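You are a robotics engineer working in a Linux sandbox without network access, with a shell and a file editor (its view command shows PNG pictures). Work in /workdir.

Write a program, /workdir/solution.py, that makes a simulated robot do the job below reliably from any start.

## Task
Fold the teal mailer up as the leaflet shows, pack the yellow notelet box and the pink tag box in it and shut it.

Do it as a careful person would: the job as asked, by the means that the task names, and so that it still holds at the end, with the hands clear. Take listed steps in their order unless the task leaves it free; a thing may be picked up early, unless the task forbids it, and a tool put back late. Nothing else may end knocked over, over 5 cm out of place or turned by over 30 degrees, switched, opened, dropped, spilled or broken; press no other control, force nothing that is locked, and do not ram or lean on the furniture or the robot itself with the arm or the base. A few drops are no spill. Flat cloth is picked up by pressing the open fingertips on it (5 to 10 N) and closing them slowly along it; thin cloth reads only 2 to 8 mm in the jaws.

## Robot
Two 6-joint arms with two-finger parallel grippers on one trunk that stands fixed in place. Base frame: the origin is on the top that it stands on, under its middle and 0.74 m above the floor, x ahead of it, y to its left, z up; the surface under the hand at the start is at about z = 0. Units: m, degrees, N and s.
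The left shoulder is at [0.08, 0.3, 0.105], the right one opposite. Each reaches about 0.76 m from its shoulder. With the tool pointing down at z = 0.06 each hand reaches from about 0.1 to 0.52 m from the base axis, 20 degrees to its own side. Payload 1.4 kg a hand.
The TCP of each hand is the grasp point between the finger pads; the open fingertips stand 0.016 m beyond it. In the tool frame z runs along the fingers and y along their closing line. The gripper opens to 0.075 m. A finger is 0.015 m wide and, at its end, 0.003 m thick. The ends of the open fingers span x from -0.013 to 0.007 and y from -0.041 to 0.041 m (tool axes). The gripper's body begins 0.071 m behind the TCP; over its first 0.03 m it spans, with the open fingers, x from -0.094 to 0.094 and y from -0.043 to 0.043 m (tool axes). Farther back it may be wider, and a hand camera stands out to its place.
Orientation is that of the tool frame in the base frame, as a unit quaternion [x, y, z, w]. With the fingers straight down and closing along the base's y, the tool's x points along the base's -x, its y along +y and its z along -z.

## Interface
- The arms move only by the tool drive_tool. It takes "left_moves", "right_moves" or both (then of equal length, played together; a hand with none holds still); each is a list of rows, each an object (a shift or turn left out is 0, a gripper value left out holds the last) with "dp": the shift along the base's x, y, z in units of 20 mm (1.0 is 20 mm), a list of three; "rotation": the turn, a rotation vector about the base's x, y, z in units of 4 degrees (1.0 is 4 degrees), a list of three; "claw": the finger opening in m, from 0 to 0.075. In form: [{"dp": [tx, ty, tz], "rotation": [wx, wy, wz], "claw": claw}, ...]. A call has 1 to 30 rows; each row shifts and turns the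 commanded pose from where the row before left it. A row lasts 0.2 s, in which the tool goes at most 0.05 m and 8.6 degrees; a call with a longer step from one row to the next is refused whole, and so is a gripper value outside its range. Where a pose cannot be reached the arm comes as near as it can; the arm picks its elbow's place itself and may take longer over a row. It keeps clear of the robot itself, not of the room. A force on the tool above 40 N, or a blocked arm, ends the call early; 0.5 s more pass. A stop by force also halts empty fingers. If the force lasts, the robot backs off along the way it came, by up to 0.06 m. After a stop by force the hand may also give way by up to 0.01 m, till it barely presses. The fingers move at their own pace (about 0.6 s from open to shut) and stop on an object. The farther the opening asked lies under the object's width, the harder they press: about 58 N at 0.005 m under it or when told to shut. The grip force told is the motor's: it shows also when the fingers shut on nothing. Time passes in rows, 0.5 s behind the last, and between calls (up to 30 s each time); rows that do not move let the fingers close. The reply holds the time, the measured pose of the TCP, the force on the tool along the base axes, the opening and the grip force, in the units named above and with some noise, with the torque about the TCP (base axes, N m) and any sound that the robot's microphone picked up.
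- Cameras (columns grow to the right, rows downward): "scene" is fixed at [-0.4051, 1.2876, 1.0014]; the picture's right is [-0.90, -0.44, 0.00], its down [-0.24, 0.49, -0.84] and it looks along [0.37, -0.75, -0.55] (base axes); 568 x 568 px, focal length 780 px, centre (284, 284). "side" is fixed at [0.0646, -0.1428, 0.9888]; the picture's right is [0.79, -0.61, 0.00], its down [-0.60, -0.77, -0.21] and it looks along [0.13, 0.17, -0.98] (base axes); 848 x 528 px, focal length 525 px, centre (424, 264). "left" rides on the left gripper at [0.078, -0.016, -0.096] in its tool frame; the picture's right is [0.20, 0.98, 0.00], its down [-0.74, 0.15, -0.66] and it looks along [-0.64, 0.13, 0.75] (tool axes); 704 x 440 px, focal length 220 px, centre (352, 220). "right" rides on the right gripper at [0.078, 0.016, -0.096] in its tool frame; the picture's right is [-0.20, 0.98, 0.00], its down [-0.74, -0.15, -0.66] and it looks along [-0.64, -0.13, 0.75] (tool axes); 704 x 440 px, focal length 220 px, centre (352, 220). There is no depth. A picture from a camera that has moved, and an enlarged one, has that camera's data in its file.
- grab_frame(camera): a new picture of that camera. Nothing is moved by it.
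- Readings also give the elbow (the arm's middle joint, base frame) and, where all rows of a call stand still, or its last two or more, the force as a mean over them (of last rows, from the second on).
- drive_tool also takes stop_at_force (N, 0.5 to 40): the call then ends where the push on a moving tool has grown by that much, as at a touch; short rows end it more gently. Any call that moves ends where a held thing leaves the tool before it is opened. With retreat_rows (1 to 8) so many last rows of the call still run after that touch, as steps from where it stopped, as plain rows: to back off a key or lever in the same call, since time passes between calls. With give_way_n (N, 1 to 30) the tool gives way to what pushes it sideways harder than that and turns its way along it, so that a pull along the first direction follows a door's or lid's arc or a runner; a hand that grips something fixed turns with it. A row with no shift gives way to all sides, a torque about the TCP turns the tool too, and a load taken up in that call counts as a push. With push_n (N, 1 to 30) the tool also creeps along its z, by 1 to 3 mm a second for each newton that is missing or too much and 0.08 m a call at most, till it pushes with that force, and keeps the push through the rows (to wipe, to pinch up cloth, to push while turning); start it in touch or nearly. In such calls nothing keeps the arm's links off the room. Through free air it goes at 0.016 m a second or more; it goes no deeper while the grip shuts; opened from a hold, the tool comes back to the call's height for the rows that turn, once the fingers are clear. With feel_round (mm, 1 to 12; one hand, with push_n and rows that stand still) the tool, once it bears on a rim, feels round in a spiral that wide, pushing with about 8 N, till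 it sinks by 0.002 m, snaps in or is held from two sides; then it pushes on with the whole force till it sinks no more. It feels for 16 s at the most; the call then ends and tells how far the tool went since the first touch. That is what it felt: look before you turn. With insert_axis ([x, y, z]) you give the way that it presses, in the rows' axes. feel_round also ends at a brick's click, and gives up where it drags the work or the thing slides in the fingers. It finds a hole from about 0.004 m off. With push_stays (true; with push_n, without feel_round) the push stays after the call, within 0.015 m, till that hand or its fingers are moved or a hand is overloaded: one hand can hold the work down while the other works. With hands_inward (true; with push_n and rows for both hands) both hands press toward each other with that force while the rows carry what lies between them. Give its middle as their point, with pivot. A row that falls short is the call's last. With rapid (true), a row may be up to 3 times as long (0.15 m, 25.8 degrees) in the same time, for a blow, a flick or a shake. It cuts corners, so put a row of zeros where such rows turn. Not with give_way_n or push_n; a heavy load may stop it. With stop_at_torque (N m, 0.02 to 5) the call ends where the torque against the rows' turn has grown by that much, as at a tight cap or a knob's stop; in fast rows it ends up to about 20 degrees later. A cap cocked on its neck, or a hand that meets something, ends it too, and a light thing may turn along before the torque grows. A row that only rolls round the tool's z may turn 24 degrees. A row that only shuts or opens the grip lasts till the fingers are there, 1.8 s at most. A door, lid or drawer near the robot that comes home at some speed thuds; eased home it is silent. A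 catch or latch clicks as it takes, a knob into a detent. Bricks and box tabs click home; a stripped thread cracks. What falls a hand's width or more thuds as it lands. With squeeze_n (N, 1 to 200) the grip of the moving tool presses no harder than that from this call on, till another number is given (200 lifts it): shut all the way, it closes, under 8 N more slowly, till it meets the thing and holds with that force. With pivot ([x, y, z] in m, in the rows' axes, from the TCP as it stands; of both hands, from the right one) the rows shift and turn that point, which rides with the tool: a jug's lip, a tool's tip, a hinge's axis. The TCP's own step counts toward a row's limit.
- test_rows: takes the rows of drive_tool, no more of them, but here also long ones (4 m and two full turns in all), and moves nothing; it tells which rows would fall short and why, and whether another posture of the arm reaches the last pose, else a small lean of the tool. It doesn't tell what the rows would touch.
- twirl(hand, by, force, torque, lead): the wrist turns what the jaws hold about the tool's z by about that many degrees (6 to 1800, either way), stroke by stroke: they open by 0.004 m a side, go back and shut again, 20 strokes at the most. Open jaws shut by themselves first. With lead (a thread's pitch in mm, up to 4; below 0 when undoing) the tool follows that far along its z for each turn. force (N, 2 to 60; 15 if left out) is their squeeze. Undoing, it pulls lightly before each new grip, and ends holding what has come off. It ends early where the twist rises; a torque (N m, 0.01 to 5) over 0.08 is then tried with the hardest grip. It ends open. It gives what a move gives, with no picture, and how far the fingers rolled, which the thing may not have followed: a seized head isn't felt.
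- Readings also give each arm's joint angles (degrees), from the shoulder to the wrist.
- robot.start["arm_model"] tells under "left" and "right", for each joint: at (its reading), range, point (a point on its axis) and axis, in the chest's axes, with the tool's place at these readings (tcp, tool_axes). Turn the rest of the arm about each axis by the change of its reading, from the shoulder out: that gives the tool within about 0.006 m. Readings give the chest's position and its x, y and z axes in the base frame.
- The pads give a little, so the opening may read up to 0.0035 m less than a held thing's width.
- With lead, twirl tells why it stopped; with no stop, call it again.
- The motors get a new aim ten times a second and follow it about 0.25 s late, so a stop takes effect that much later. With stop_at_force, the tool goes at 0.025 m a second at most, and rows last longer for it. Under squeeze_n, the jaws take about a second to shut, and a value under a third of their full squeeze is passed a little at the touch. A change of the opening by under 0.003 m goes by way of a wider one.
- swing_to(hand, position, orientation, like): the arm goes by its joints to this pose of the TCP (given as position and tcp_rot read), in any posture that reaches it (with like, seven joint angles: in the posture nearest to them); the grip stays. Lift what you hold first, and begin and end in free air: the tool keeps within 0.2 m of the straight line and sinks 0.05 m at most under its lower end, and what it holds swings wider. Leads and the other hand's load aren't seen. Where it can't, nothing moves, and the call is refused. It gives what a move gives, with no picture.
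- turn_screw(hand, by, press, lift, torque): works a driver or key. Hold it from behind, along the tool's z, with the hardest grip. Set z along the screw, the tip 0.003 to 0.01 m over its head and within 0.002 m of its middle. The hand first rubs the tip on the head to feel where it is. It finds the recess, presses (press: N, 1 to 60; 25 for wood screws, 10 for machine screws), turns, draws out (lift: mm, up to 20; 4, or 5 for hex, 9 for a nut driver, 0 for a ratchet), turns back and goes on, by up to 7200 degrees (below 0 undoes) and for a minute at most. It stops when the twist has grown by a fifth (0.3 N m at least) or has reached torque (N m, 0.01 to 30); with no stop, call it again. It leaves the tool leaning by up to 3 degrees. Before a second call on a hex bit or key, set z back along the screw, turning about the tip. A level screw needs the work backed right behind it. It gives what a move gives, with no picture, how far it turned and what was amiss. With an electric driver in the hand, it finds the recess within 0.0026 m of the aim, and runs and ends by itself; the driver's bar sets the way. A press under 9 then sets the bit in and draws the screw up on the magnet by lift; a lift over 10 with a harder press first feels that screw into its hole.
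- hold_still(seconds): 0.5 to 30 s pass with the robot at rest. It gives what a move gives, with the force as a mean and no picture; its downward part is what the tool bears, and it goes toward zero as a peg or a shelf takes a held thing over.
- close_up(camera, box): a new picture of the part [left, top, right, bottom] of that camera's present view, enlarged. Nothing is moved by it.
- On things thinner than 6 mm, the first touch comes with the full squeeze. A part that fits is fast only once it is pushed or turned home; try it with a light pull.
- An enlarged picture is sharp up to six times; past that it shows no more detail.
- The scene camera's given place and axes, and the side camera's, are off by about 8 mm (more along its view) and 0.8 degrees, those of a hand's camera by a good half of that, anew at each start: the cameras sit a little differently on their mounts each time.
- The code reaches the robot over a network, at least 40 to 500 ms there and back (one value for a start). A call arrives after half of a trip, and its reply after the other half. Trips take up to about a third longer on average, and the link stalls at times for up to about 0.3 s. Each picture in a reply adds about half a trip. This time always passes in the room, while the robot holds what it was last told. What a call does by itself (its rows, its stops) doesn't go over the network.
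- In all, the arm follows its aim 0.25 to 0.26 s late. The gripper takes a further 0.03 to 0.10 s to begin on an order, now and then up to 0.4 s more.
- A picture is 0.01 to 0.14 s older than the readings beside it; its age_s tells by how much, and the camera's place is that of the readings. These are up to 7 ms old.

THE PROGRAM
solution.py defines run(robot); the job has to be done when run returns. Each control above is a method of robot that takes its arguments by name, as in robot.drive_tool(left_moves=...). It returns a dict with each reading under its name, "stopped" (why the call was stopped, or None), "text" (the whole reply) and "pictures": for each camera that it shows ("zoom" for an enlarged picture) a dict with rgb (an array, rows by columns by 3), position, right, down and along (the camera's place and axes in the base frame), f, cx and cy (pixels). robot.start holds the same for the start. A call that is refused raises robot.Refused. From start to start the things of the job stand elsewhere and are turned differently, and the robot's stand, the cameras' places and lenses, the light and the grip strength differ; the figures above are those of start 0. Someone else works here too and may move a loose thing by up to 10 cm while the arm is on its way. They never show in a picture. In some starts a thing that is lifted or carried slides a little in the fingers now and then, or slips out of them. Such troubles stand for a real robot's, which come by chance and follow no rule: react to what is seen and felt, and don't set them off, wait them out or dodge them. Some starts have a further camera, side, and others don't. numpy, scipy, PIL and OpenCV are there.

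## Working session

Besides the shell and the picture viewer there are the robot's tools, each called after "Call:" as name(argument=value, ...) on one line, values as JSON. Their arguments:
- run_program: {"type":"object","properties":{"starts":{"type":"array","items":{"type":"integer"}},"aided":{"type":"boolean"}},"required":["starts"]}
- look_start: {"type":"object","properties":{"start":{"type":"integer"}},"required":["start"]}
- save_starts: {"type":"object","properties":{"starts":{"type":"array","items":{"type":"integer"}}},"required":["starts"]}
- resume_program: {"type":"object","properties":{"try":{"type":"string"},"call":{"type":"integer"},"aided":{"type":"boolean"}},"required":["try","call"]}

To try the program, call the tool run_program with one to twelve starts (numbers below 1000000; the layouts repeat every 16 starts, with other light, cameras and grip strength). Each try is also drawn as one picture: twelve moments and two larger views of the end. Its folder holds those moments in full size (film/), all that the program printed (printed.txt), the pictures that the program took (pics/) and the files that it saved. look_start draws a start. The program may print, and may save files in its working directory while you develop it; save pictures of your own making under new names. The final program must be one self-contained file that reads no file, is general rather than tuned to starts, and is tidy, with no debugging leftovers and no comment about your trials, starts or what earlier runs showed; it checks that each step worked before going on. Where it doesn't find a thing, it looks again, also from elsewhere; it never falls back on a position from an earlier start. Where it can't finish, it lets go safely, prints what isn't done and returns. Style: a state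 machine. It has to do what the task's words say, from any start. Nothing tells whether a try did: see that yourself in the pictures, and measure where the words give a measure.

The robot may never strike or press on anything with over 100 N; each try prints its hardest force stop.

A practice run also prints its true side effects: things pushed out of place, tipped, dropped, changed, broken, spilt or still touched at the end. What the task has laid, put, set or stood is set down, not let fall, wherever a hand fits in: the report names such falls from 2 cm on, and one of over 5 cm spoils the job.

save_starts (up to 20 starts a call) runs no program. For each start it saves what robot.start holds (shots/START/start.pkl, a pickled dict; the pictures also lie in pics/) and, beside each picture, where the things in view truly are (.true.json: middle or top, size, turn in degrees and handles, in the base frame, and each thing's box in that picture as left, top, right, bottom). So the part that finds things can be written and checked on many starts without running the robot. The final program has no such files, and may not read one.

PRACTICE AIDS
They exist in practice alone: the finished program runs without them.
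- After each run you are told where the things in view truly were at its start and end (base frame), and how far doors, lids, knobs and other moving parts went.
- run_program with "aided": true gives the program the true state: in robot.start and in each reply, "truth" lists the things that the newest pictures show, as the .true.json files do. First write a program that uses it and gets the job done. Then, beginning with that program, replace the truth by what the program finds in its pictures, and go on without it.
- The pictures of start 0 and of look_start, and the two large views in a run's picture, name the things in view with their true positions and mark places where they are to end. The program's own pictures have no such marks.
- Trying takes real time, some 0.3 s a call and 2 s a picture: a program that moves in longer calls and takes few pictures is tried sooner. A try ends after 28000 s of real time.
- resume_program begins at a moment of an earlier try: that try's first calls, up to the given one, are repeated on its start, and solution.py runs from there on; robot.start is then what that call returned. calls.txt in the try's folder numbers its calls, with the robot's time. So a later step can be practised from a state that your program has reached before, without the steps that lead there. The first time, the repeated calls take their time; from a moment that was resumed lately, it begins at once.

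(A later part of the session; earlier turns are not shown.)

```bash
cd /workdir; wc -l src/*.py *.py; cat src/a_base.py src/b_arm.py
```

```text
  105 src/a_base.py
  228 src/b_arm.py
   90 src/c_mailer.py
  169 src/d_room.py
  139 src/f_hands.py
  216 src/g_walls.py
   79 src/h_sides.py
   62 src/i_pack.py
   38 cal0.py
   45 chk.py
    3 d1.py
    6 d2.py
   14 d3.py
   19 d4.py
   24 d5.py
   13 d6.py
    3 d7.py
   11 d8.py
   47 dev.py
   39 dry.py
   31 fr.py
   10 fr2.py
   22 geo.py
   52 job.py
   40 kin.py
   51 lab.py
   16 m.py
   29 off.py
   18 rect.py
   14 shp.py
    7 solution.py
   27 top.py
   63 vis.py
 1730 total
import re

import cv2
import numpy as np
from scipy.ndimage import map_coordinates
from scipy.spatial.transform import Rotation

HANDS = ("left", "right")
MM = 0.001
EX, EY, EZ = np.eye(3)


class Trouble(Exception):
    """A step could not be done."""


# ---------------------------------------------------------------- geometry

def unit(v):
    v = np.asarray(v, float)
    return v / (np.linalg.norm(v) + 1e-12)


def spin(axis, angle):
    """Rotation about a unit axis, the angle in radians."""
    x, y, z = axis
    c, s = np.cos(angle), np.sin(angle)
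    t = 1 - c
    return np.array([[t * x * x + c, t * x * y - s * z, t * x * z + s * y],
                     [t * x * y + s * z, t * y * y + c, t * y * z - s * x],
                     [t * x * z - s * y, t * y * z + s * x, t * z * z + c]])


def turn(axis, degrees):
    return spin(axis, np.radians(degrees))


def exp_rot(v):
    return spin(unit(v), np.linalg.norm(v))


def log_rot(R):
    v = 0.5 * np.array([R[2, 1] - R[1, 2], R[0, 2] - R[2, 0], R[1, 0] - R[0, 1]])
    s, c = np.linalg.norm(v), 0.5 * (np.trace(R) - 1)
    if c < -0.99:
        return Rotation.from_matrix(R).as_rotvec()
    return v if s < 1e-9 else v * np.arctan2(s, c) / s


def pose(p=(0, 0, 0), R=np.eye(3)):
    T = np.eye(4)
    T[:3, :3], T[:3, 3] = R, p
    return T


def inverse(T):
    return pose(-T[:3, :3].T @ T[:3, 3], T[:3, :3].T)


def carry(T, points):
    return np.asarray(points) @ T[:3, :3].T + T[:3, 3]


def flat_pose(x, y, yaw):
    """A pose on the table, the yaw in radians."""
    return pose((x, y, 0), spin(EZ, yaw))


def yaw_of(T):
    return np.arctan2(T[1, 0], T[0, 0])


def gap(A, B):
    """Shift and rotation vector that lead from pose A to pose B."""
    return np.r_[B[:3, 3] - A[:3, 3], log_rot(B[:3, :3] @ A[:3, :3].T)]


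def blend(A, B, share):
    g = gap(A, B) * share
    return pose(A[:3, 3] + g[:3], exp_rot(g[3:]) @ A[:3, :3])


def shifted(T, d):
    return pose(T[:3, 3] + d, T[:3, :3])


def cross(a, b):
    """Cross product over the last axis."""
    return np.stack([a[..., 1] * b[..., 2] - a[..., 2] * b[..., 1],
                     a[..., 2] * b[..., 0] - a[..., 0] * b[..., 2],
                     a[..., 0] * b[..., 1] - a[..., 1] * b[..., 0]], -1)


def camera_pose(picture):
    R = np.stack([picture["right"], picture["down"], picture["along"]], 1)
    U, _, V = np.linalg.svd(R)
    return pose(picture["position"], U @ V)


def project(picture, X):
    """Pixels of points given in the camera's frame."""
    z = np.maximum(X[..., 2], 1e-3)
    return np.stack([picture["cx"] + picture["f"] * X[..., 0] / z,
                     picture["cy"] + picture["f"] * X[..., 1] / z], -1)


# ---------------------------------------------------------------- arms

JOINTS = [0, 1, 3, 4, 5, 6]
TIP = 0.016                                  # fingertips beyond the TCP
STIFFNESS = np.array([80.0, 80.0, 80.0, 10.0, 10.0, 10.0])
TIP_POINT = np.array([-0.0015, 0, TIP])
PALM_EDGE = np.array([0.006, 0, -0.071])
FRICTION = np.radians([0.55, 0.9, 1.1, 1.3, 1.25, 1.25])

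# What the readings miss: joint offsets, base shift, sag, backlash and the camera's mount.
OFFSET, BASE, SAG, LASH, MOUNT = slice(0, 6), slice(6, 9), slice(9, 15), slice(15, 21), slice(21, 27)
ERROR_SPREAD = np.r_[np.radians([1.5, 1.0, 1.0, 3.0, 2.0, 2.5]), [0.012] * 3,
                     np.radians([0.001, 0.05, 0.1, 0.5, 0.5, 0.5]), np.radians([0.08] * 6),
                     [0.003] * 3, np.radians([0.5] * 3)]
ERROR_MEAN = np.r_[np.zeros(9), np.radians([0, 0.02, 0.0, 0.5, 0.6, 0.3]),
                   -np.radians([0.1, 0.03, 0.05, 0.15, 0.17, 0.25]), np.zeros(6)]


class Arm:
    """Kinematics of one arm, as read and as it truly stands."""

    def __init__(self, start, hand):
        model, chest = start["arm_model"][hand], np.array(start["chest position"])
        self.hand = hand
        self.zero = np.radians(model["at"])[JOINTS]
        self.limits = np.radians(model["range"])[JOINTS]
        self.points = np.array(model["point"])[JOINTS] + chest
        self.axes = np.array([unit(a) for a in np.array(model["axis"])[JOINTS]])
        U, _, V = np.linalg.svd(np.array(model["tool_axes"]).T)
        self.tool = pose(np.array(model["tcp"]) + chest, U @ V)
        self.foot = self.points[0] * [1, 1, 0]
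        self.error = ERROR_MEAN.copy()
        self.heading = np.zeros(6)           # which way each joint last went, -1 to 1
        self.friction = FRICTION.copy()
        self.bias = np.zeros(6)
        self.command = None
        self.claw = start[hand + "_grip_width"]
        self.q = self.aim = self.zero.copy()
        self.read(start)
        self.mount = inverse(self.chain(self.q)[0]) @ camera_pose(start["pictures"][hand])

    def read(self, reply):
        h = self.hand
        q = np.radians(reply[h + "_joint angles"])[JOINTS]
        self.q = q
        self.width = reply[h + "_grip_width"]
        self.force = np.array(reply[h + "_contact_force"])

    def chain(self, q):
        """The tool's pose, and a point and the axis of each joint."""
        R, t = np.eye(3), np.zeros(3)
        points, axes = np.empty((6, 3)), np.empty((6, 3))
        for j, angle in enumerate(q - self.zero):
            points[j], axes[j] = R @ self.points[j] + t, R @ self.axes[j]
            R = R @ spin(self.axes[j], angle)
            t = points[j] - R @ self.points[j]
        return pose(t, R) @ self.tool, points, axes

    def weight(self, q):
        """Rough gravity torque at each joint."""
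        T, P, A = self.chain(q)
        centres = np.array([P[0], (P[1] + P[2]) / 2, (P[2] + P[3]) / 2, P[4], P[5], carry(T, (-0.04, 0, -0.09))])
        loads = -9.81 * np.array([0, 1.2, 1.0, 0.45, 0.4, 0.6])
        total = np.cumsum(loads[::-1])[::-1]
        lever = np.cumsum((centres * loads[:, None])[::-1], 0)[::-1] - P * total[:, None]
        return A[:, 0] * lever[:, 1] - A[:, 1] * lever[:, 0]

    def bend(self, q, heading):
        e = self.error
        return e[OFFSET] + e[SAG] * self.weight(q) + e[LASH] * heading

    def true_pose(self, q=None, heading=None):
        q = self.q if q is None else q
        heading = self.heading if heading is None else heading
        return shifted(self.chain(q + self.bend(q, heading))[0], self.error[BASE])

    def true_mount(self):
        e = self.error[MOUNT]
        return self.mount @ pose(e[:3], exp_rot(e[3:]))

    def solve(self, goal, q):
        """Joint angles near q for a pose as read, and what is left of the miss."""
        q = q.copy()
        for _ in range(40):
            T, P, A = self.chain(q)
            miss = gap(T, goal)
            if np.abs(miss).max() < 2e-5:
                break
            J = np.vstack([cross(A, T[:3, 3] - P).T, A.T])
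            step = np.linalg.solve(J.T @ J + 1e-6 * np.eye(6), J.T @ miss)
            q += step * min(1, 0.4 / np.abs(step).max())
        return q, np.abs(miss).max()

    def seed(self, goal):
        """A posture with the elbow up from which to solve for a pose."""
        wrist = carry(goal, (-0.044, 0, -0.17)) - self.foot
        return np.r_[np.arctan2(wrist[1], wrist[0]) * self.axes[0, 2], np.radians([15, 95, 55, 90, 0])]

    def reach(self, goal, q=None):
        """Readings at which the tool truly stands at the goal, and the miss."""
        q = self.seed(goal) if q is None else q + self.error[OFFSET]
        bent, miss = self.solve(shifted(goal, -self.error[BASE]), q)
        bent[5] = (bent[5] + np.pi) % (2 * np.pi) - np.pi
        return bent - self.bend(bent - self.error[OFFSET], 0), miss

    def sweep(self, first, last, speed=0.035, swivel=7.0):
        """True poses, one a row, along which the joints turn evenly between two postures."""
        rough = [self.true_pose(q, 0) for q in np.linspace(first, last, 7)]
        steps = 6 * np.array([gap(a, b) for a, b in zip(rough, rough[1:])])
        n = int(max(np.linalg.norm(steps[:, :3], axis=1).max() / speed,
                    np.degrees(np.linalg.norm(steps[:, 3:], axis=1).max()) / swivel)) + 1
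        return [self.true_pose(q, 0) for q in np.linspace(first, last, n + 1)[1:]]

    def torques(self, q, force, point=TIP_POINT):
        """Joint torques that make this point of the tool push with this force."""
        T, P, A = self.chain(q)
        return cross(A, carry(T, point) - P) @ force

    def slack(self, q):
        """Degrees to the nearest end of a joint's range."""
        return np.degrees(np.minimum(q - self.limits[:, 0], self.limits[:, 1] - q).min())


class Body:
    """Drives both arms along true poses, leading each joint by its friction."""

    def __init__(self, robot):
        self.robot = robot
        self.arms = {h: Arm(robot.start, h) for h in HANDS}
        self.reply = robot.start
        self.progress = 0                    # the pose at which the last path ended early
        self.clicks = 0

    def take(self, reply):
        self.reply = reply
        self.clicks += str(reply.get("heard", "")).count("click")
        for arm in self.arms.values():
            before = arm.q
            arm.read(reply)
            if arm.command is None:
                arm.heading = np.clip(arm.heading + (arm.q - before) / np.radians(0.3), -1, 1)
        return reply

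    def where(self, hand):
        return self.arms[hand].true_pose()

    def swing(self, hand, goal):
        arm = self.arms[hand]
        q, _ = arm.reach(goal)
        T = arm.chain(q)[0]
        arm.command = None
        self.take(self.robot.swing_to(hand=hand, position=T[:3, 3].tolist(),
                                      orientation=Rotation.from_matrix(T[:3, :3]).as_quat().tolist(),
                                      like=np.insert(np.degrees(q), 2, 0).tolist()))
        arm.command, arm.aim = T, q

    def follow(self, paths, claws=None, still=0, pushes=None, point=TIP_POINT, **options):
        """Runs lists of true poses, one pose a row. Returns why it ended early, or None."""
        claws, pushes = claws or {}, pushes or {}
        count = max(len(p) for p in paths.values())
        plans = {}
        for hand, path in paths.items():
            arm = self.arms[hand]
            q, heading, plan = arm.q, arm.heading, []
            for k in range(count):
                goal, miss = arm.reach(path[min(k, len(path) - 1)], q)
                if miss > 1e-3:
                    raise Trouble(f"the {hand} hand cannot reach")
                heading = np.clip(heading + (goal - q) / np.radians(0.15), -1, 1)
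                q = goal
                aim = q + (arm.friction - arm.error[LASH]) * heading - arm.bias
                if hand in pushes:
                    push = np.atleast_2d(pushes[hand])
                    aim = aim + arm.torques(q, push[min(k, len(push) - 1)], point) / STIFFNESS
                aim = np.clip(aim, arm.limits[:, 0] + 0.01, arm.limits[:, 1] - 0.01)
                plan.append((arm.chain(aim)[0], heading, aim))
            plans[hand] = plan
        rows, states, origins = {h: [] for h in paths}, {h: [] for h in paths}, []
        last = {h: self.arms[h].command for h in paths}
        for k in range(count + still):
            steps = {h: gap(last[h], plans[h][min(k, count - 1)][0]) for h in paths}
            parts = max(int(max(np.linalg.norm(s[:3]) / 0.048, np.linalg.norm(s[3:]) / 0.147)) + 1
                        for s in steps.values())
            for hand, step in steps.items():
                row = {"dp": (step[:3] / parts / 0.02).tolist(),
                       "rotation": (np.degrees(step[3:]) / parts / 4).tolist()}
                if hand in claws:
                    claw = np.atleast_1d(claws[hand])
                    row["claw"] = self.arms[hand].claw = float(claw[min(k, len(claw) - 1)])
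                state = plans[hand][min(k, count - 1)]
                rows[hand] += [row] * parts
                states[hand] += [(blend(last[hand], state[0], (i + 1) / parts),) + state[1:] for i in range(parts)]
                last[hand] = state[0]
            origins += [k] * parts
        total = len(next(iter(rows.values())))
        size = -(-total // -(-total // 30))
        for first in range(0, total, size):
            reply = self.take(self.robot.drive_tool(
                **{h + "_moves": r[first:first + size] for h, r in rows.items()}, **options))
            for hand in paths:
                arm = self.arms[hand]
                arm.command, arm.heading, arm.aim = states[hand][min(first + size, total) - 1]
            short = [k + ": " + reply[k] for k in reply if "out of reach" in k]
            if reply["stopped"] or short:
                for hand in HANDS if reply["stopped"] else paths:
                    arm = self.arms[hand]
                    arm.command, arm.aim = arm.chain(arm.q)[0], arm.q
                why = reply["stopped"] or short[0]
                row = re.search(r"row (\d+)", why)
                self.progress = origins[min(first + int(row[1]) - 1 if row else first, total - 1)]
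                return why
        return None

    @staticmethod
    def line(here, goals, speed, swivel=6.0):
        """Poses along straight lines through the goals; speed in m and swivel in degrees a row."""
        path = []
        for goal in goals:
            g = gap(here, goal)
            n = int(max(np.linalg.norm(g[:3]) / speed, np.degrees(np.linalg.norm(g[3:])) / swivel)) + 1
            path += [blend(here, goal, (k + 1) / n) for k in range(n)]
            here = goal
        return path

    def picture(self, camera):
        return self.robot.grab_frame(camera=camera)["pictures"][camera]
```

```bash
cd /workdir; cat src/c_mailer.py src/d_room.py src/f_hands.py
```

```text
# ---------------------------------------------------------------- the mailer
# Its frame lies on the table under the middle of its floor: x along the front wall, y toward the lid.
# A side is -1 (left) or 1 (right), an end -1 (front) or 1 (back). Its measures are in mm.

CARD = 3.0
END_FOLD, SIDE_FOLD, EAR_FOLD, WING_FOLD = 56.5, 88.3, 85.0, 77.0
RIM_FOLD, LINER_FOLD, LINER_EDGE = 146.4, 153.1, 208.8
LID_FOLD, TUCK_FOLD = 114.4, 224.0
SIDES = ENDS = (-1, 1)
WALL_NAME = {-1: "front wall", 1: "back wall"}
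SIDE_NAME = {-1: "left", 1: "right"}


def ear_name(side, end):
    return f"{SIDE_NAME[side]} {WALL_NAME[end].split()[0]} ear"


def strip_names(side):
    return [f"{SIDE_NAME[side]} {part}" for part in ("outer wall", "wall top", "inner wall")]


def wing_name(side):
    return f"{SIDE_NAME[side]} lid wing"


class Panel:
    """A piece of the blank. It lies outward of its fold and turns up about it."""

    def __init__(self, parent, outward, fold, corners):
        corners = np.array(corners, float)
        following = np.roll(corners, -1, 0)
        if np.sum(corners[:, 0] * following[:, 1] - corners[:, 1] * following[:, 0]) < 0:
            corners = corners[::-1]
        self.parent, self.corners = parent, corners * MM
        self.axis = np.cross(outward, EZ)
        self.pivot = (fold * outward + CARD / 2 * EZ) * MM


def cut_blank():
    def mirrored(half, axis):
        flip = (-1, 1) if axis == 0 else (1, -1)
        return np.vstack([half, np.array(half)[::-1] * flip])

    wall = [(85.3, END_FOLD), (85.3, LID_FOLD)]
    notch = [(10.7, LID_FOLD), (7.6, 106.8), (2.5, 104.0)]
    ear = [(EAR_FOLD, 59.5), (133, 59.8), (137, 63.9), (137, 96.6), (112.3, 110.3), (EAR_FOLD, 112.3)]
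    wing = [(WING_FOLD, 117), (84.6, 118.7), (91.3, 121.7), (101.3, 128.7), (113, 142.8), (125.7, 162.8),
            (125.7, 200.3), (WING_FOLD, 217.6)]
    tuck = [(72.5, TUCK_FOLD), (72.5, 252), (70.8, 261), (66, 268.8), (58.5, 273.7), (50, 275.5)]
    strip = [(SIDE_FOLD, [(SIDE_FOLD, END_FOLD), (93.6, 57.8), (RIM_FOLD, 57.8)]),
             (RIM_FOLD, [(RIM_FOLD, 53.5), (LINER_FOLD, 53.5)]),
             (LINER_FOLD, [(LINER_FOLD, 53.3), (LINER_EDGE, 50.8)])]
    panels = {"floor": Panel(None, EY, 0, mirrored([(SIDE_FOLD, -END_FOLD), (SIDE_FOLD, END_FOLD)], 0)),
              "front wall": Panel("floor", -EY, END_FOLD, mirrored(wall + notch, 0) * (1, -1)),
              "back wall": Panel("floor", EY, END_FOLD, mirrored(wall, 0)),
              "lid": Panel("back wall", EY, LID_FOLD, mirrored([(77.5, LID_FOLD), (77.5, TUCK_FOLD)], 0)),
              "tuck flap": Panel("lid", EY, TUCK_FOLD, mirrored(tuck, 0))}
    for side in SIDES:
        for end in ENDS:
            panels[ear_name(side, end)] = Panel(WALL_NAME[end], side * EX, EAR_FOLD, np.array(ear) * (side, end))
        panels[wing_name(side)] = Panel("lid", side * EX, WING_FOLD, np.array(wing) * (side, 1))
        parent = "floor"
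        for name, (fold, half) in zip(strip_names(side), strip):
            panels[name] = Panel(parent, side * EX, fold, mirrored(half, 1) * (side, 1))
            parent = name
    return panels


PANELS = cut_blank()


def about(name, angle):
    """The motion of turning by an angle about a panel's fold."""
    panel = PANELS[name]
    R = turn(panel.axis, angle)
    return pose(panel.pivot - R @ panel.pivot, R)


def panel_poses(folds):
    """Where each panel has gone from its place in the flat blank, for fold angles in degrees.

    The floor's own angle is that by which it is tipped up about its front edge.
    """
    poses = {"floor": about("front wall", -folds.get("floor", 0))}
    for name, panel in PANELS.items():
        if panel.parent:
            poses[name] = poses[panel.parent] @ about(name, folds.get(name, 0))
    return poses


# ---------------------------------------------------------------- clearance

FINGER_BALLS = np.array([(-1, 1, 12, 5), (-4, 3, -8, 8), (-18, 3, -6, 5), (-4, 7, -32, 9), (-22, 7, -26, 9),
                         (-39, 7, -28, 7), (-6, 11, -57, 12), (-32, 11, -55, 12), (-58, 11, -52, 11),
                         (-85, 11, -63, 11)]) * MM
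PALM_BALLS = np.array([(x, y, -81, 13) for x in (-86, -59, -32, -6) for y in (-30, 0, 30)] +
                      [(-44, 0, z, 31) for z in (-115, -145)] + [(5, 0, -114, 10), (42, 0, -110, 14)]) * MM
FINGERS = 2 * len(FINGER_BALLS)
HAND = FINGERS + len(PALM_BALLS) + 1
UPPER_ARM = slice(HAND, HAND + 6)
LINK_RADIUS = 0.046
WRIST_BALLS = np.array([(37, 9, 33), (0, -2, 32), (-30, -16, 25)]) * MM
POST_FOOT, POST_TOP = np.array([-0.007, -0.002, 0.098]), np.array([-0.147, 0, 0.5])
POST_DRUMS = (0.063, 0.054), (0.041, 0.098)  # radius and height
POLE_RADIUS = 0.032
ARM_DRUM, ARM_PLATE = (0.04, 0.166), (0.05, 0.117, 0.045)
UNREACHABLE = -1.0


def hull(arm, q, opening, camera=0.026):
    """Balls (x, y, z, radius) that fill fingers, palm, camera and links."""
    T, P, A = arm.chain(q)
    finger = FINGER_BALLS + (0, opening / 2, 0, 0)
    hand = np.vstack([finger, finger * (1, -1, 1, 1), PALM_BALLS, np.r_[arm.mount[:3, 3], camera]])
    hand[:, :3] = carry(T, hand[:, :3])
    links = np.vstack([np.linspace(P[1], P[2], 6), np.linspace(P[2], P[3], 7), (P[3] + P[4]) / 2])
    wrist = P[4] + WRIST_BALLS[:, :2] @ [A[4], unit(P[3] - P[4] - 0.04 * A[4])]
    return np.vstack([hand, np.c_[links, np.full(len(links), LINK_RADIUS)], np.c_[wrist, WRIST_BALLS[:, 2]]])


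def ball_gap(a, b):
    return (np.linalg.norm(a[:, None, :3] - b[None, :, :3], axis=2) - a[:, None, 3] - b[None, :, 3]).min()


def drum_gap(balls, foot, radius, height):
    aside = np.linalg.norm(balls[:, :2] - foot[:2], axis=1) - radius
    return (np.hypot(np.maximum(aside, 0), np.maximum(balls[:, 2] - height, 0)) - balls[:, 3]).min()


def post_gap(balls):
    pole = POST_TOP - POST_FOOT
    d = balls[:, :3] - POST_FOOT
    d -= np.clip(d @ pole / (pole @ pole), 0, 2)[:, None] * pole
    return min([(np.linalg.norm(d, axis=1) - POLE_RADIUS - balls[:, 3]).min()] +
               [drum_gap(balls, POST_FOOT, *drum) for drum in POST_DRUMS])


def base_gap(balls, foot):
    d = np.maximum(np.abs(balls[:, :3] - foot) - ARM_PLATE, 0)
    return min((np.linalg.norm(d, axis=1) - balls[:, 3]).min(), drum_gap(balls, foot, *ARM_DRUM))


def plate_gap(balls, T, corners, thickness):
    """Gap to a plate whose underside has these corners in the plane z = 0 of the pose T."""
    X = carry(inverse(T), balls[:, :3])
    sides = np.roll(corners, -1, 0) - corners
    d = X[:, None, :2] - corners
    along = np.clip((d * sides).sum(2) / ((sides * sides).sum(1) + 1e-12), 0, 1)
    aside = np.linalg.norm(d - along[..., None] * sides, axis=2).min(1)
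    level = (d[..., 1] < 0) != (d[..., 1] < sides[:, 1])
    inside = (level & (d[..., 0] < d[..., 1] * sides[:, 0] / (sides[:, 1] + 1e-15))).sum(1) % 2 == 1
    over = np.maximum(np.abs(X[:, 2] - thickness / 2) - thickness / 2, 0)
    return (np.hypot(np.where(inside, 0, aside), over) - balls[:, 3]).min()


class Stance:
    """An arm at one pose: the space it truly fills, and that which the robot's own guard reckons with."""

    def __init__(self, arm, q, opening, force=np.zeros(3)):
        told = q + arm.torques(q, force) / STIFFNESS
        self.arm, self.q = arm, q
        self.true = hull(arm, q + arm.bend(q, 0), opening, 0.016) + np.r_[arm.error[BASE], 0]
        self.told = hull(arm, told, opening)
        self.slack = min(arm.slack(q), arm.slack(told))

    def own_gap(self):
        """The least gap to the table, the post, the arms' bases and the joints' ends (a degree for 3 mm)."""
        foot = self.arm.foot
        gaps = [3 * MM * (self.slack - 1), (self.true[FINGERS:, 2] - self.true[FINGERS:, 3]).min()]
        for balls in (self.true, self.told):
            gaps += [post_gap(balls), base_gap(balls[:HAND], foot), base_gap(balls[:HAND], foot * (1, -1, 1))]
        gaps.append(ball_gap(self.told[:HAND], self.told[UPPER_ARM]) - 0.003)
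        return min(gaps)

    def gap_to(self, other):
        return min(ball_gap(self.true, other.true), ball_gap(self.told, other.told))


class Room:
    """Knows what stands where, and finds free ways for the hands."""

    def __init__(self, body):
        self.body = body
        self.plates = {}                     # name: (pose, corners, thickness)

    def stances(self, hand, poses, opening, force=np.zeros(3)):
        """The arm at each of the poses, or None if one is out of reach."""
        arm, q, found = self.body.arms[hand], None, []
        for T in poses:
            q, miss = arm.reach(T, q)
            if miss > 1e-3:
                return None
            found.append(Stance(arm, q, opening, force))
        return found

    def now(self, hand):
        arm = self.body.arms[hand]
        stance = Stance(arm, arm.q, arm.width)
        stance.told = hull(arm, arm.aim, arm.width)
        return stance

    def gap(self, stances, plates=(), others=()):
        """The least gap of the stances to the robot, to the plates and to the other arm's stances."""
        if stances is None:
            return UNREACHABLE
        balls = np.vstack([s.true for s in stances])
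        return min([s.own_gap() for s in stances] + [plate_gap(balls, *plate) for plate in plates] +
                   [s.gap_to(o) for s in stances for o in others])

    def way(self, hand, goal, opening, plates):
        """Poses that lead to the goal, as clear of everything as can be, and their least gap."""
        arm, start = self.body.arms[hand], self.body.where(hand)
        other = [self.now(partner(hand))]
        first, (last, miss) = arm.q, arm.reach(goal)
        if miss > 1e-3:
            raise Trouble(f"the {hand} hand cannot reach")

        def least(qs):
            return self.gap([Stance(arm, q, opening) for q in qs], plates, other)

        def raised(T, height):
            q, miss = arm.reach(shifted(T, height * EZ))
            return [np.clip(q, arm.limits[:, 0] + 0.05, arm.limits[:, 1] - 0.05)] if miss < 1e-3 else []

        enough = min(0.012, least([first]) - 0.002, least([last]) - 0.002)
        rest = [arm.reach(rest_pose(arm))[0]]
        routes = [[]]
        for height in (0.04, 0.09):
            up, down = raised(start, height), raised(goal, height)
            routes += [down, up, up + down]
        routes += [rest, up + rest + down, raised(start, 0.15) + rest + raised(goal, 0.15)]
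        best = None
        for route in routes:
            knots = [first] + route + [last]
            qs = np.vstack([np.linspace(a, b, int(np.abs(b - a).max() / 0.09) + 3) for a, b in zip(knots, knots[1:])])
            found = least(qs), knots
            if best is None or found[0] > best[0]:
                best = found
            if found[0] >= enough:
                break
        return [T for a, b in zip(best[1], best[1][1:]) for T in arm.sweep(a, b)], best[0]


def partner(hand):
    return HANDS[1 - HANDS.index(hand)]


def facing(along, x_axis):
    """The tool's orientation from the way its fingers point and the side its camera is on."""
    z = unit(along)
    x = unit(x_axis - z * np.dot(x_axis, z))
    return np.stack([x, np.cross(z, x), z], 1)


def rest_pose(arm):
    out = EX
    return pose(arm.foot + 0.2 * out + 0.19 * EZ, facing(0.55 * out - EZ, -out))


# ---------------------------------------------------------------- hand moves in the mailer's frame

def sin(degrees):
    return np.sin(np.radians(degrees))


def cos(degrees):
    return np.cos(np.radians(degrees))


def tool(side, tilt=0, lean=0, roll=0, yaw=0):
    """A hand that comes from one side, its camera outward and its jaws closing along y.

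    Roll turns the camera to the front; tilt takes the wrist out to that side, lean takes it to the front.
    """
    return (turn(EZ, yaw) @ turn(EX, lean) @ turn(EY, side * tilt) @ turn(EZ, -side * roll) @
            facing(-EZ, side * EX))


def at(point, R, toward=None, opening=0.0):
    """The pose that puts the fingertips at a point (mm), or the tip of the finger that lies toward a direction."""
    offset = TIP_POINT if toward is None else TIP_POINT + EY * np.sign(R[:, 1] @ toward) * opening / 2
    return pose(np.array(point, float) * MM - R @ offset + 0.005 * abs(R[2, 0]) * EZ, R)


def grip_on(u, v, way, flip=1):
    """The pose that pinches the flat blank at a point (mm), the wrist lying that way (degrees) from it."""
    back = np.array([cos(way), sin(way), 0])
    R = facing(-back, flip * np.cross(EZ, back))
    return pose(np.array([u, v, CARD / 2]) * MM - R @ TIP_POINT, R)


def between(rows, count):
    """Rows of numbers with that many steps from each to the next."""
    rows = np.array(rows, float)
    return np.vstack([np.linspace(a, b, count + 1)[1:] for a, b in zip(rows, rows[1:])])


def best_of(options, score):
    """The option with the highest score, and that score."""
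    scores = [score(option) for option in options]
    return options[int(np.argmax(scores))], max(scores)


class Hands:
    """Moves the hands round the mailer, whose place and folds it keeps."""

    def __init__(self, robot):
        self.robot = robot
        self.body = Body(robot)
        self.room = Room(self.body)
        self.place = np.eye(4)
        self.folds = {name: 0.0 for name in PANELS}

    def card(self, folds=None, place=None, names=PANELS):
        """The mailer's panels as plates."""
        poses = panel_poses(self.folds if folds is None else {**self.folds, **folds})
        place = self.place if place is None else place
        return [(place @ poses[name], PANELS[name].corners, CARD * MM) for name in names]

    def things(self):
        return list(self.room.plates.values())

    def stances(self, hand, poses, opening=0.0, force=(0, 0, 0), place=None):
        place = self.place if place is None else place
        return self.room.stances(hand, [place @ T for T in poses], opening, place[:3, :3] @ force)

    def here(self, hand):
        return inverse(self.place) @ self.body.where(hand)

    def tip(self, hand, toward=None):
        """Where the fingertips are (mm), or the tip of the finger that lies toward a direction."""
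        T = self.here(hand)
        return (T[:3, 3] - at((0, 0, 0), T[:3, :3], toward, self.body.arms[hand].claw)[:3, 3]) / MM

    def run(self, paths, claws=None, pushes=None, still=0, leeway=0.0, point=TIP_POINT):
        """Runs poses, and forces to push with, given in the mailer's frame. It may end a leeway (m) short."""
        why = self.body.follow({h: [self.place @ T for T in path] for h, path in paths.items()}, claws, still,
                               {h: np.array(f, float) @ self.place[:3, :3].T for h, f in (pushes or {}).items()},
                               point)
        if why:
            self.note(why)
        if why and any(np.linalg.norm(gap(self.here(h), path[-1])[:3]) > leeway for h, path in paths.items()):
            raise Trouble(why)

    def trace(self, hand, poses, claw=None, push=None, **options):
        self.run({hand: poses}, None if claw is None else {hand: claw}, None if push is None else {hand: push},
                 **options)

    def squeeze(self, hand, poses, claws, forces=None, still=0):
        """Traces poses while the jaws close on card that gives way, which the robot may take for a loss."""
        forces = np.zeros((len(poses), 3)) if forces is None else forces
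        first = 0
        for _ in range(4):
            try:
                return self.trace(hand, poses[first:], claws[first:], forces[first:], still=still)
            except Trouble as trouble:
                if "left the tool" not in str(trouble):
                    raise
                first = min(first + self.body.progress, len(poses) - 1)

    def slide(self, hand, *goals, speed=0.015, **options):
        self.trace(hand, self.body.line(self.here(hand), goals, speed), **options)

    def travel(self, hand, goal, claw=None):
        """Goes to a pose by a way that is clear of everything."""
        arm = self.body.arms[hand]
        opening = max(arm.width, claw or 0)
        path, _ = self.room.way(hand, self.place @ goal, opening, self.things() + self.card())
        self.trace(hand, [inverse(self.place) @ T for T in path], claw)

    def rest(self, hand):
        arm = self.body.arms[hand]
        if np.abs(gap(self.body.where(hand), rest_pose(arm))).max() > 0.03:
            self.travel(hand, inverse(self.place) @ rest_pose(arm))
        if np.abs((arm.aim - arm.q) / FRICTION).max() > 1.8:
            self.body.swing(hand, rest_pose(arm))

    def leave(self, hand, *shifts, claw=None):
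        self.withdraw(hand, *(shifts or [(0, 0, 50)]), claw=claw)
        self.rest(hand)

    def press(self, hand, T, force, claw, height=0.04):
        """Comes down on a pose from above and keeps pressing there."""
        self.travel(hand, shifted(T, height * EZ), claw)
        heights = np.r_[np.arange(height - 0.012, 0.012, -0.012), 0.012, 0.012, 0.009, 0.006, 0.003, np.zeros(5)]
        shares = np.r_[np.zeros(len(heights) - 4), 0.25, 0.5, 0.75, 1]
        self.trace(hand, [shifted(T, z * EZ) for z in heights], push=np.outer(shares, -force * EZ))

    def withdraw(self, hand, *shifts, claw=None):
        """Stops pushing, and leaves by these shifts (mm)."""
        T = self.here(hand)
        goals = [shifted(T, d * MM) for d in np.cumsum(np.array(shifts, float), 0)]
        self.trace(hand, [T] * (2 if claw is None else 4) + self.body.line(T, goals, 0.015), claw, leeway=0.03)

    def wait(self, seconds):
        self.body.take(self.robot.hold_still(seconds=seconds))
```

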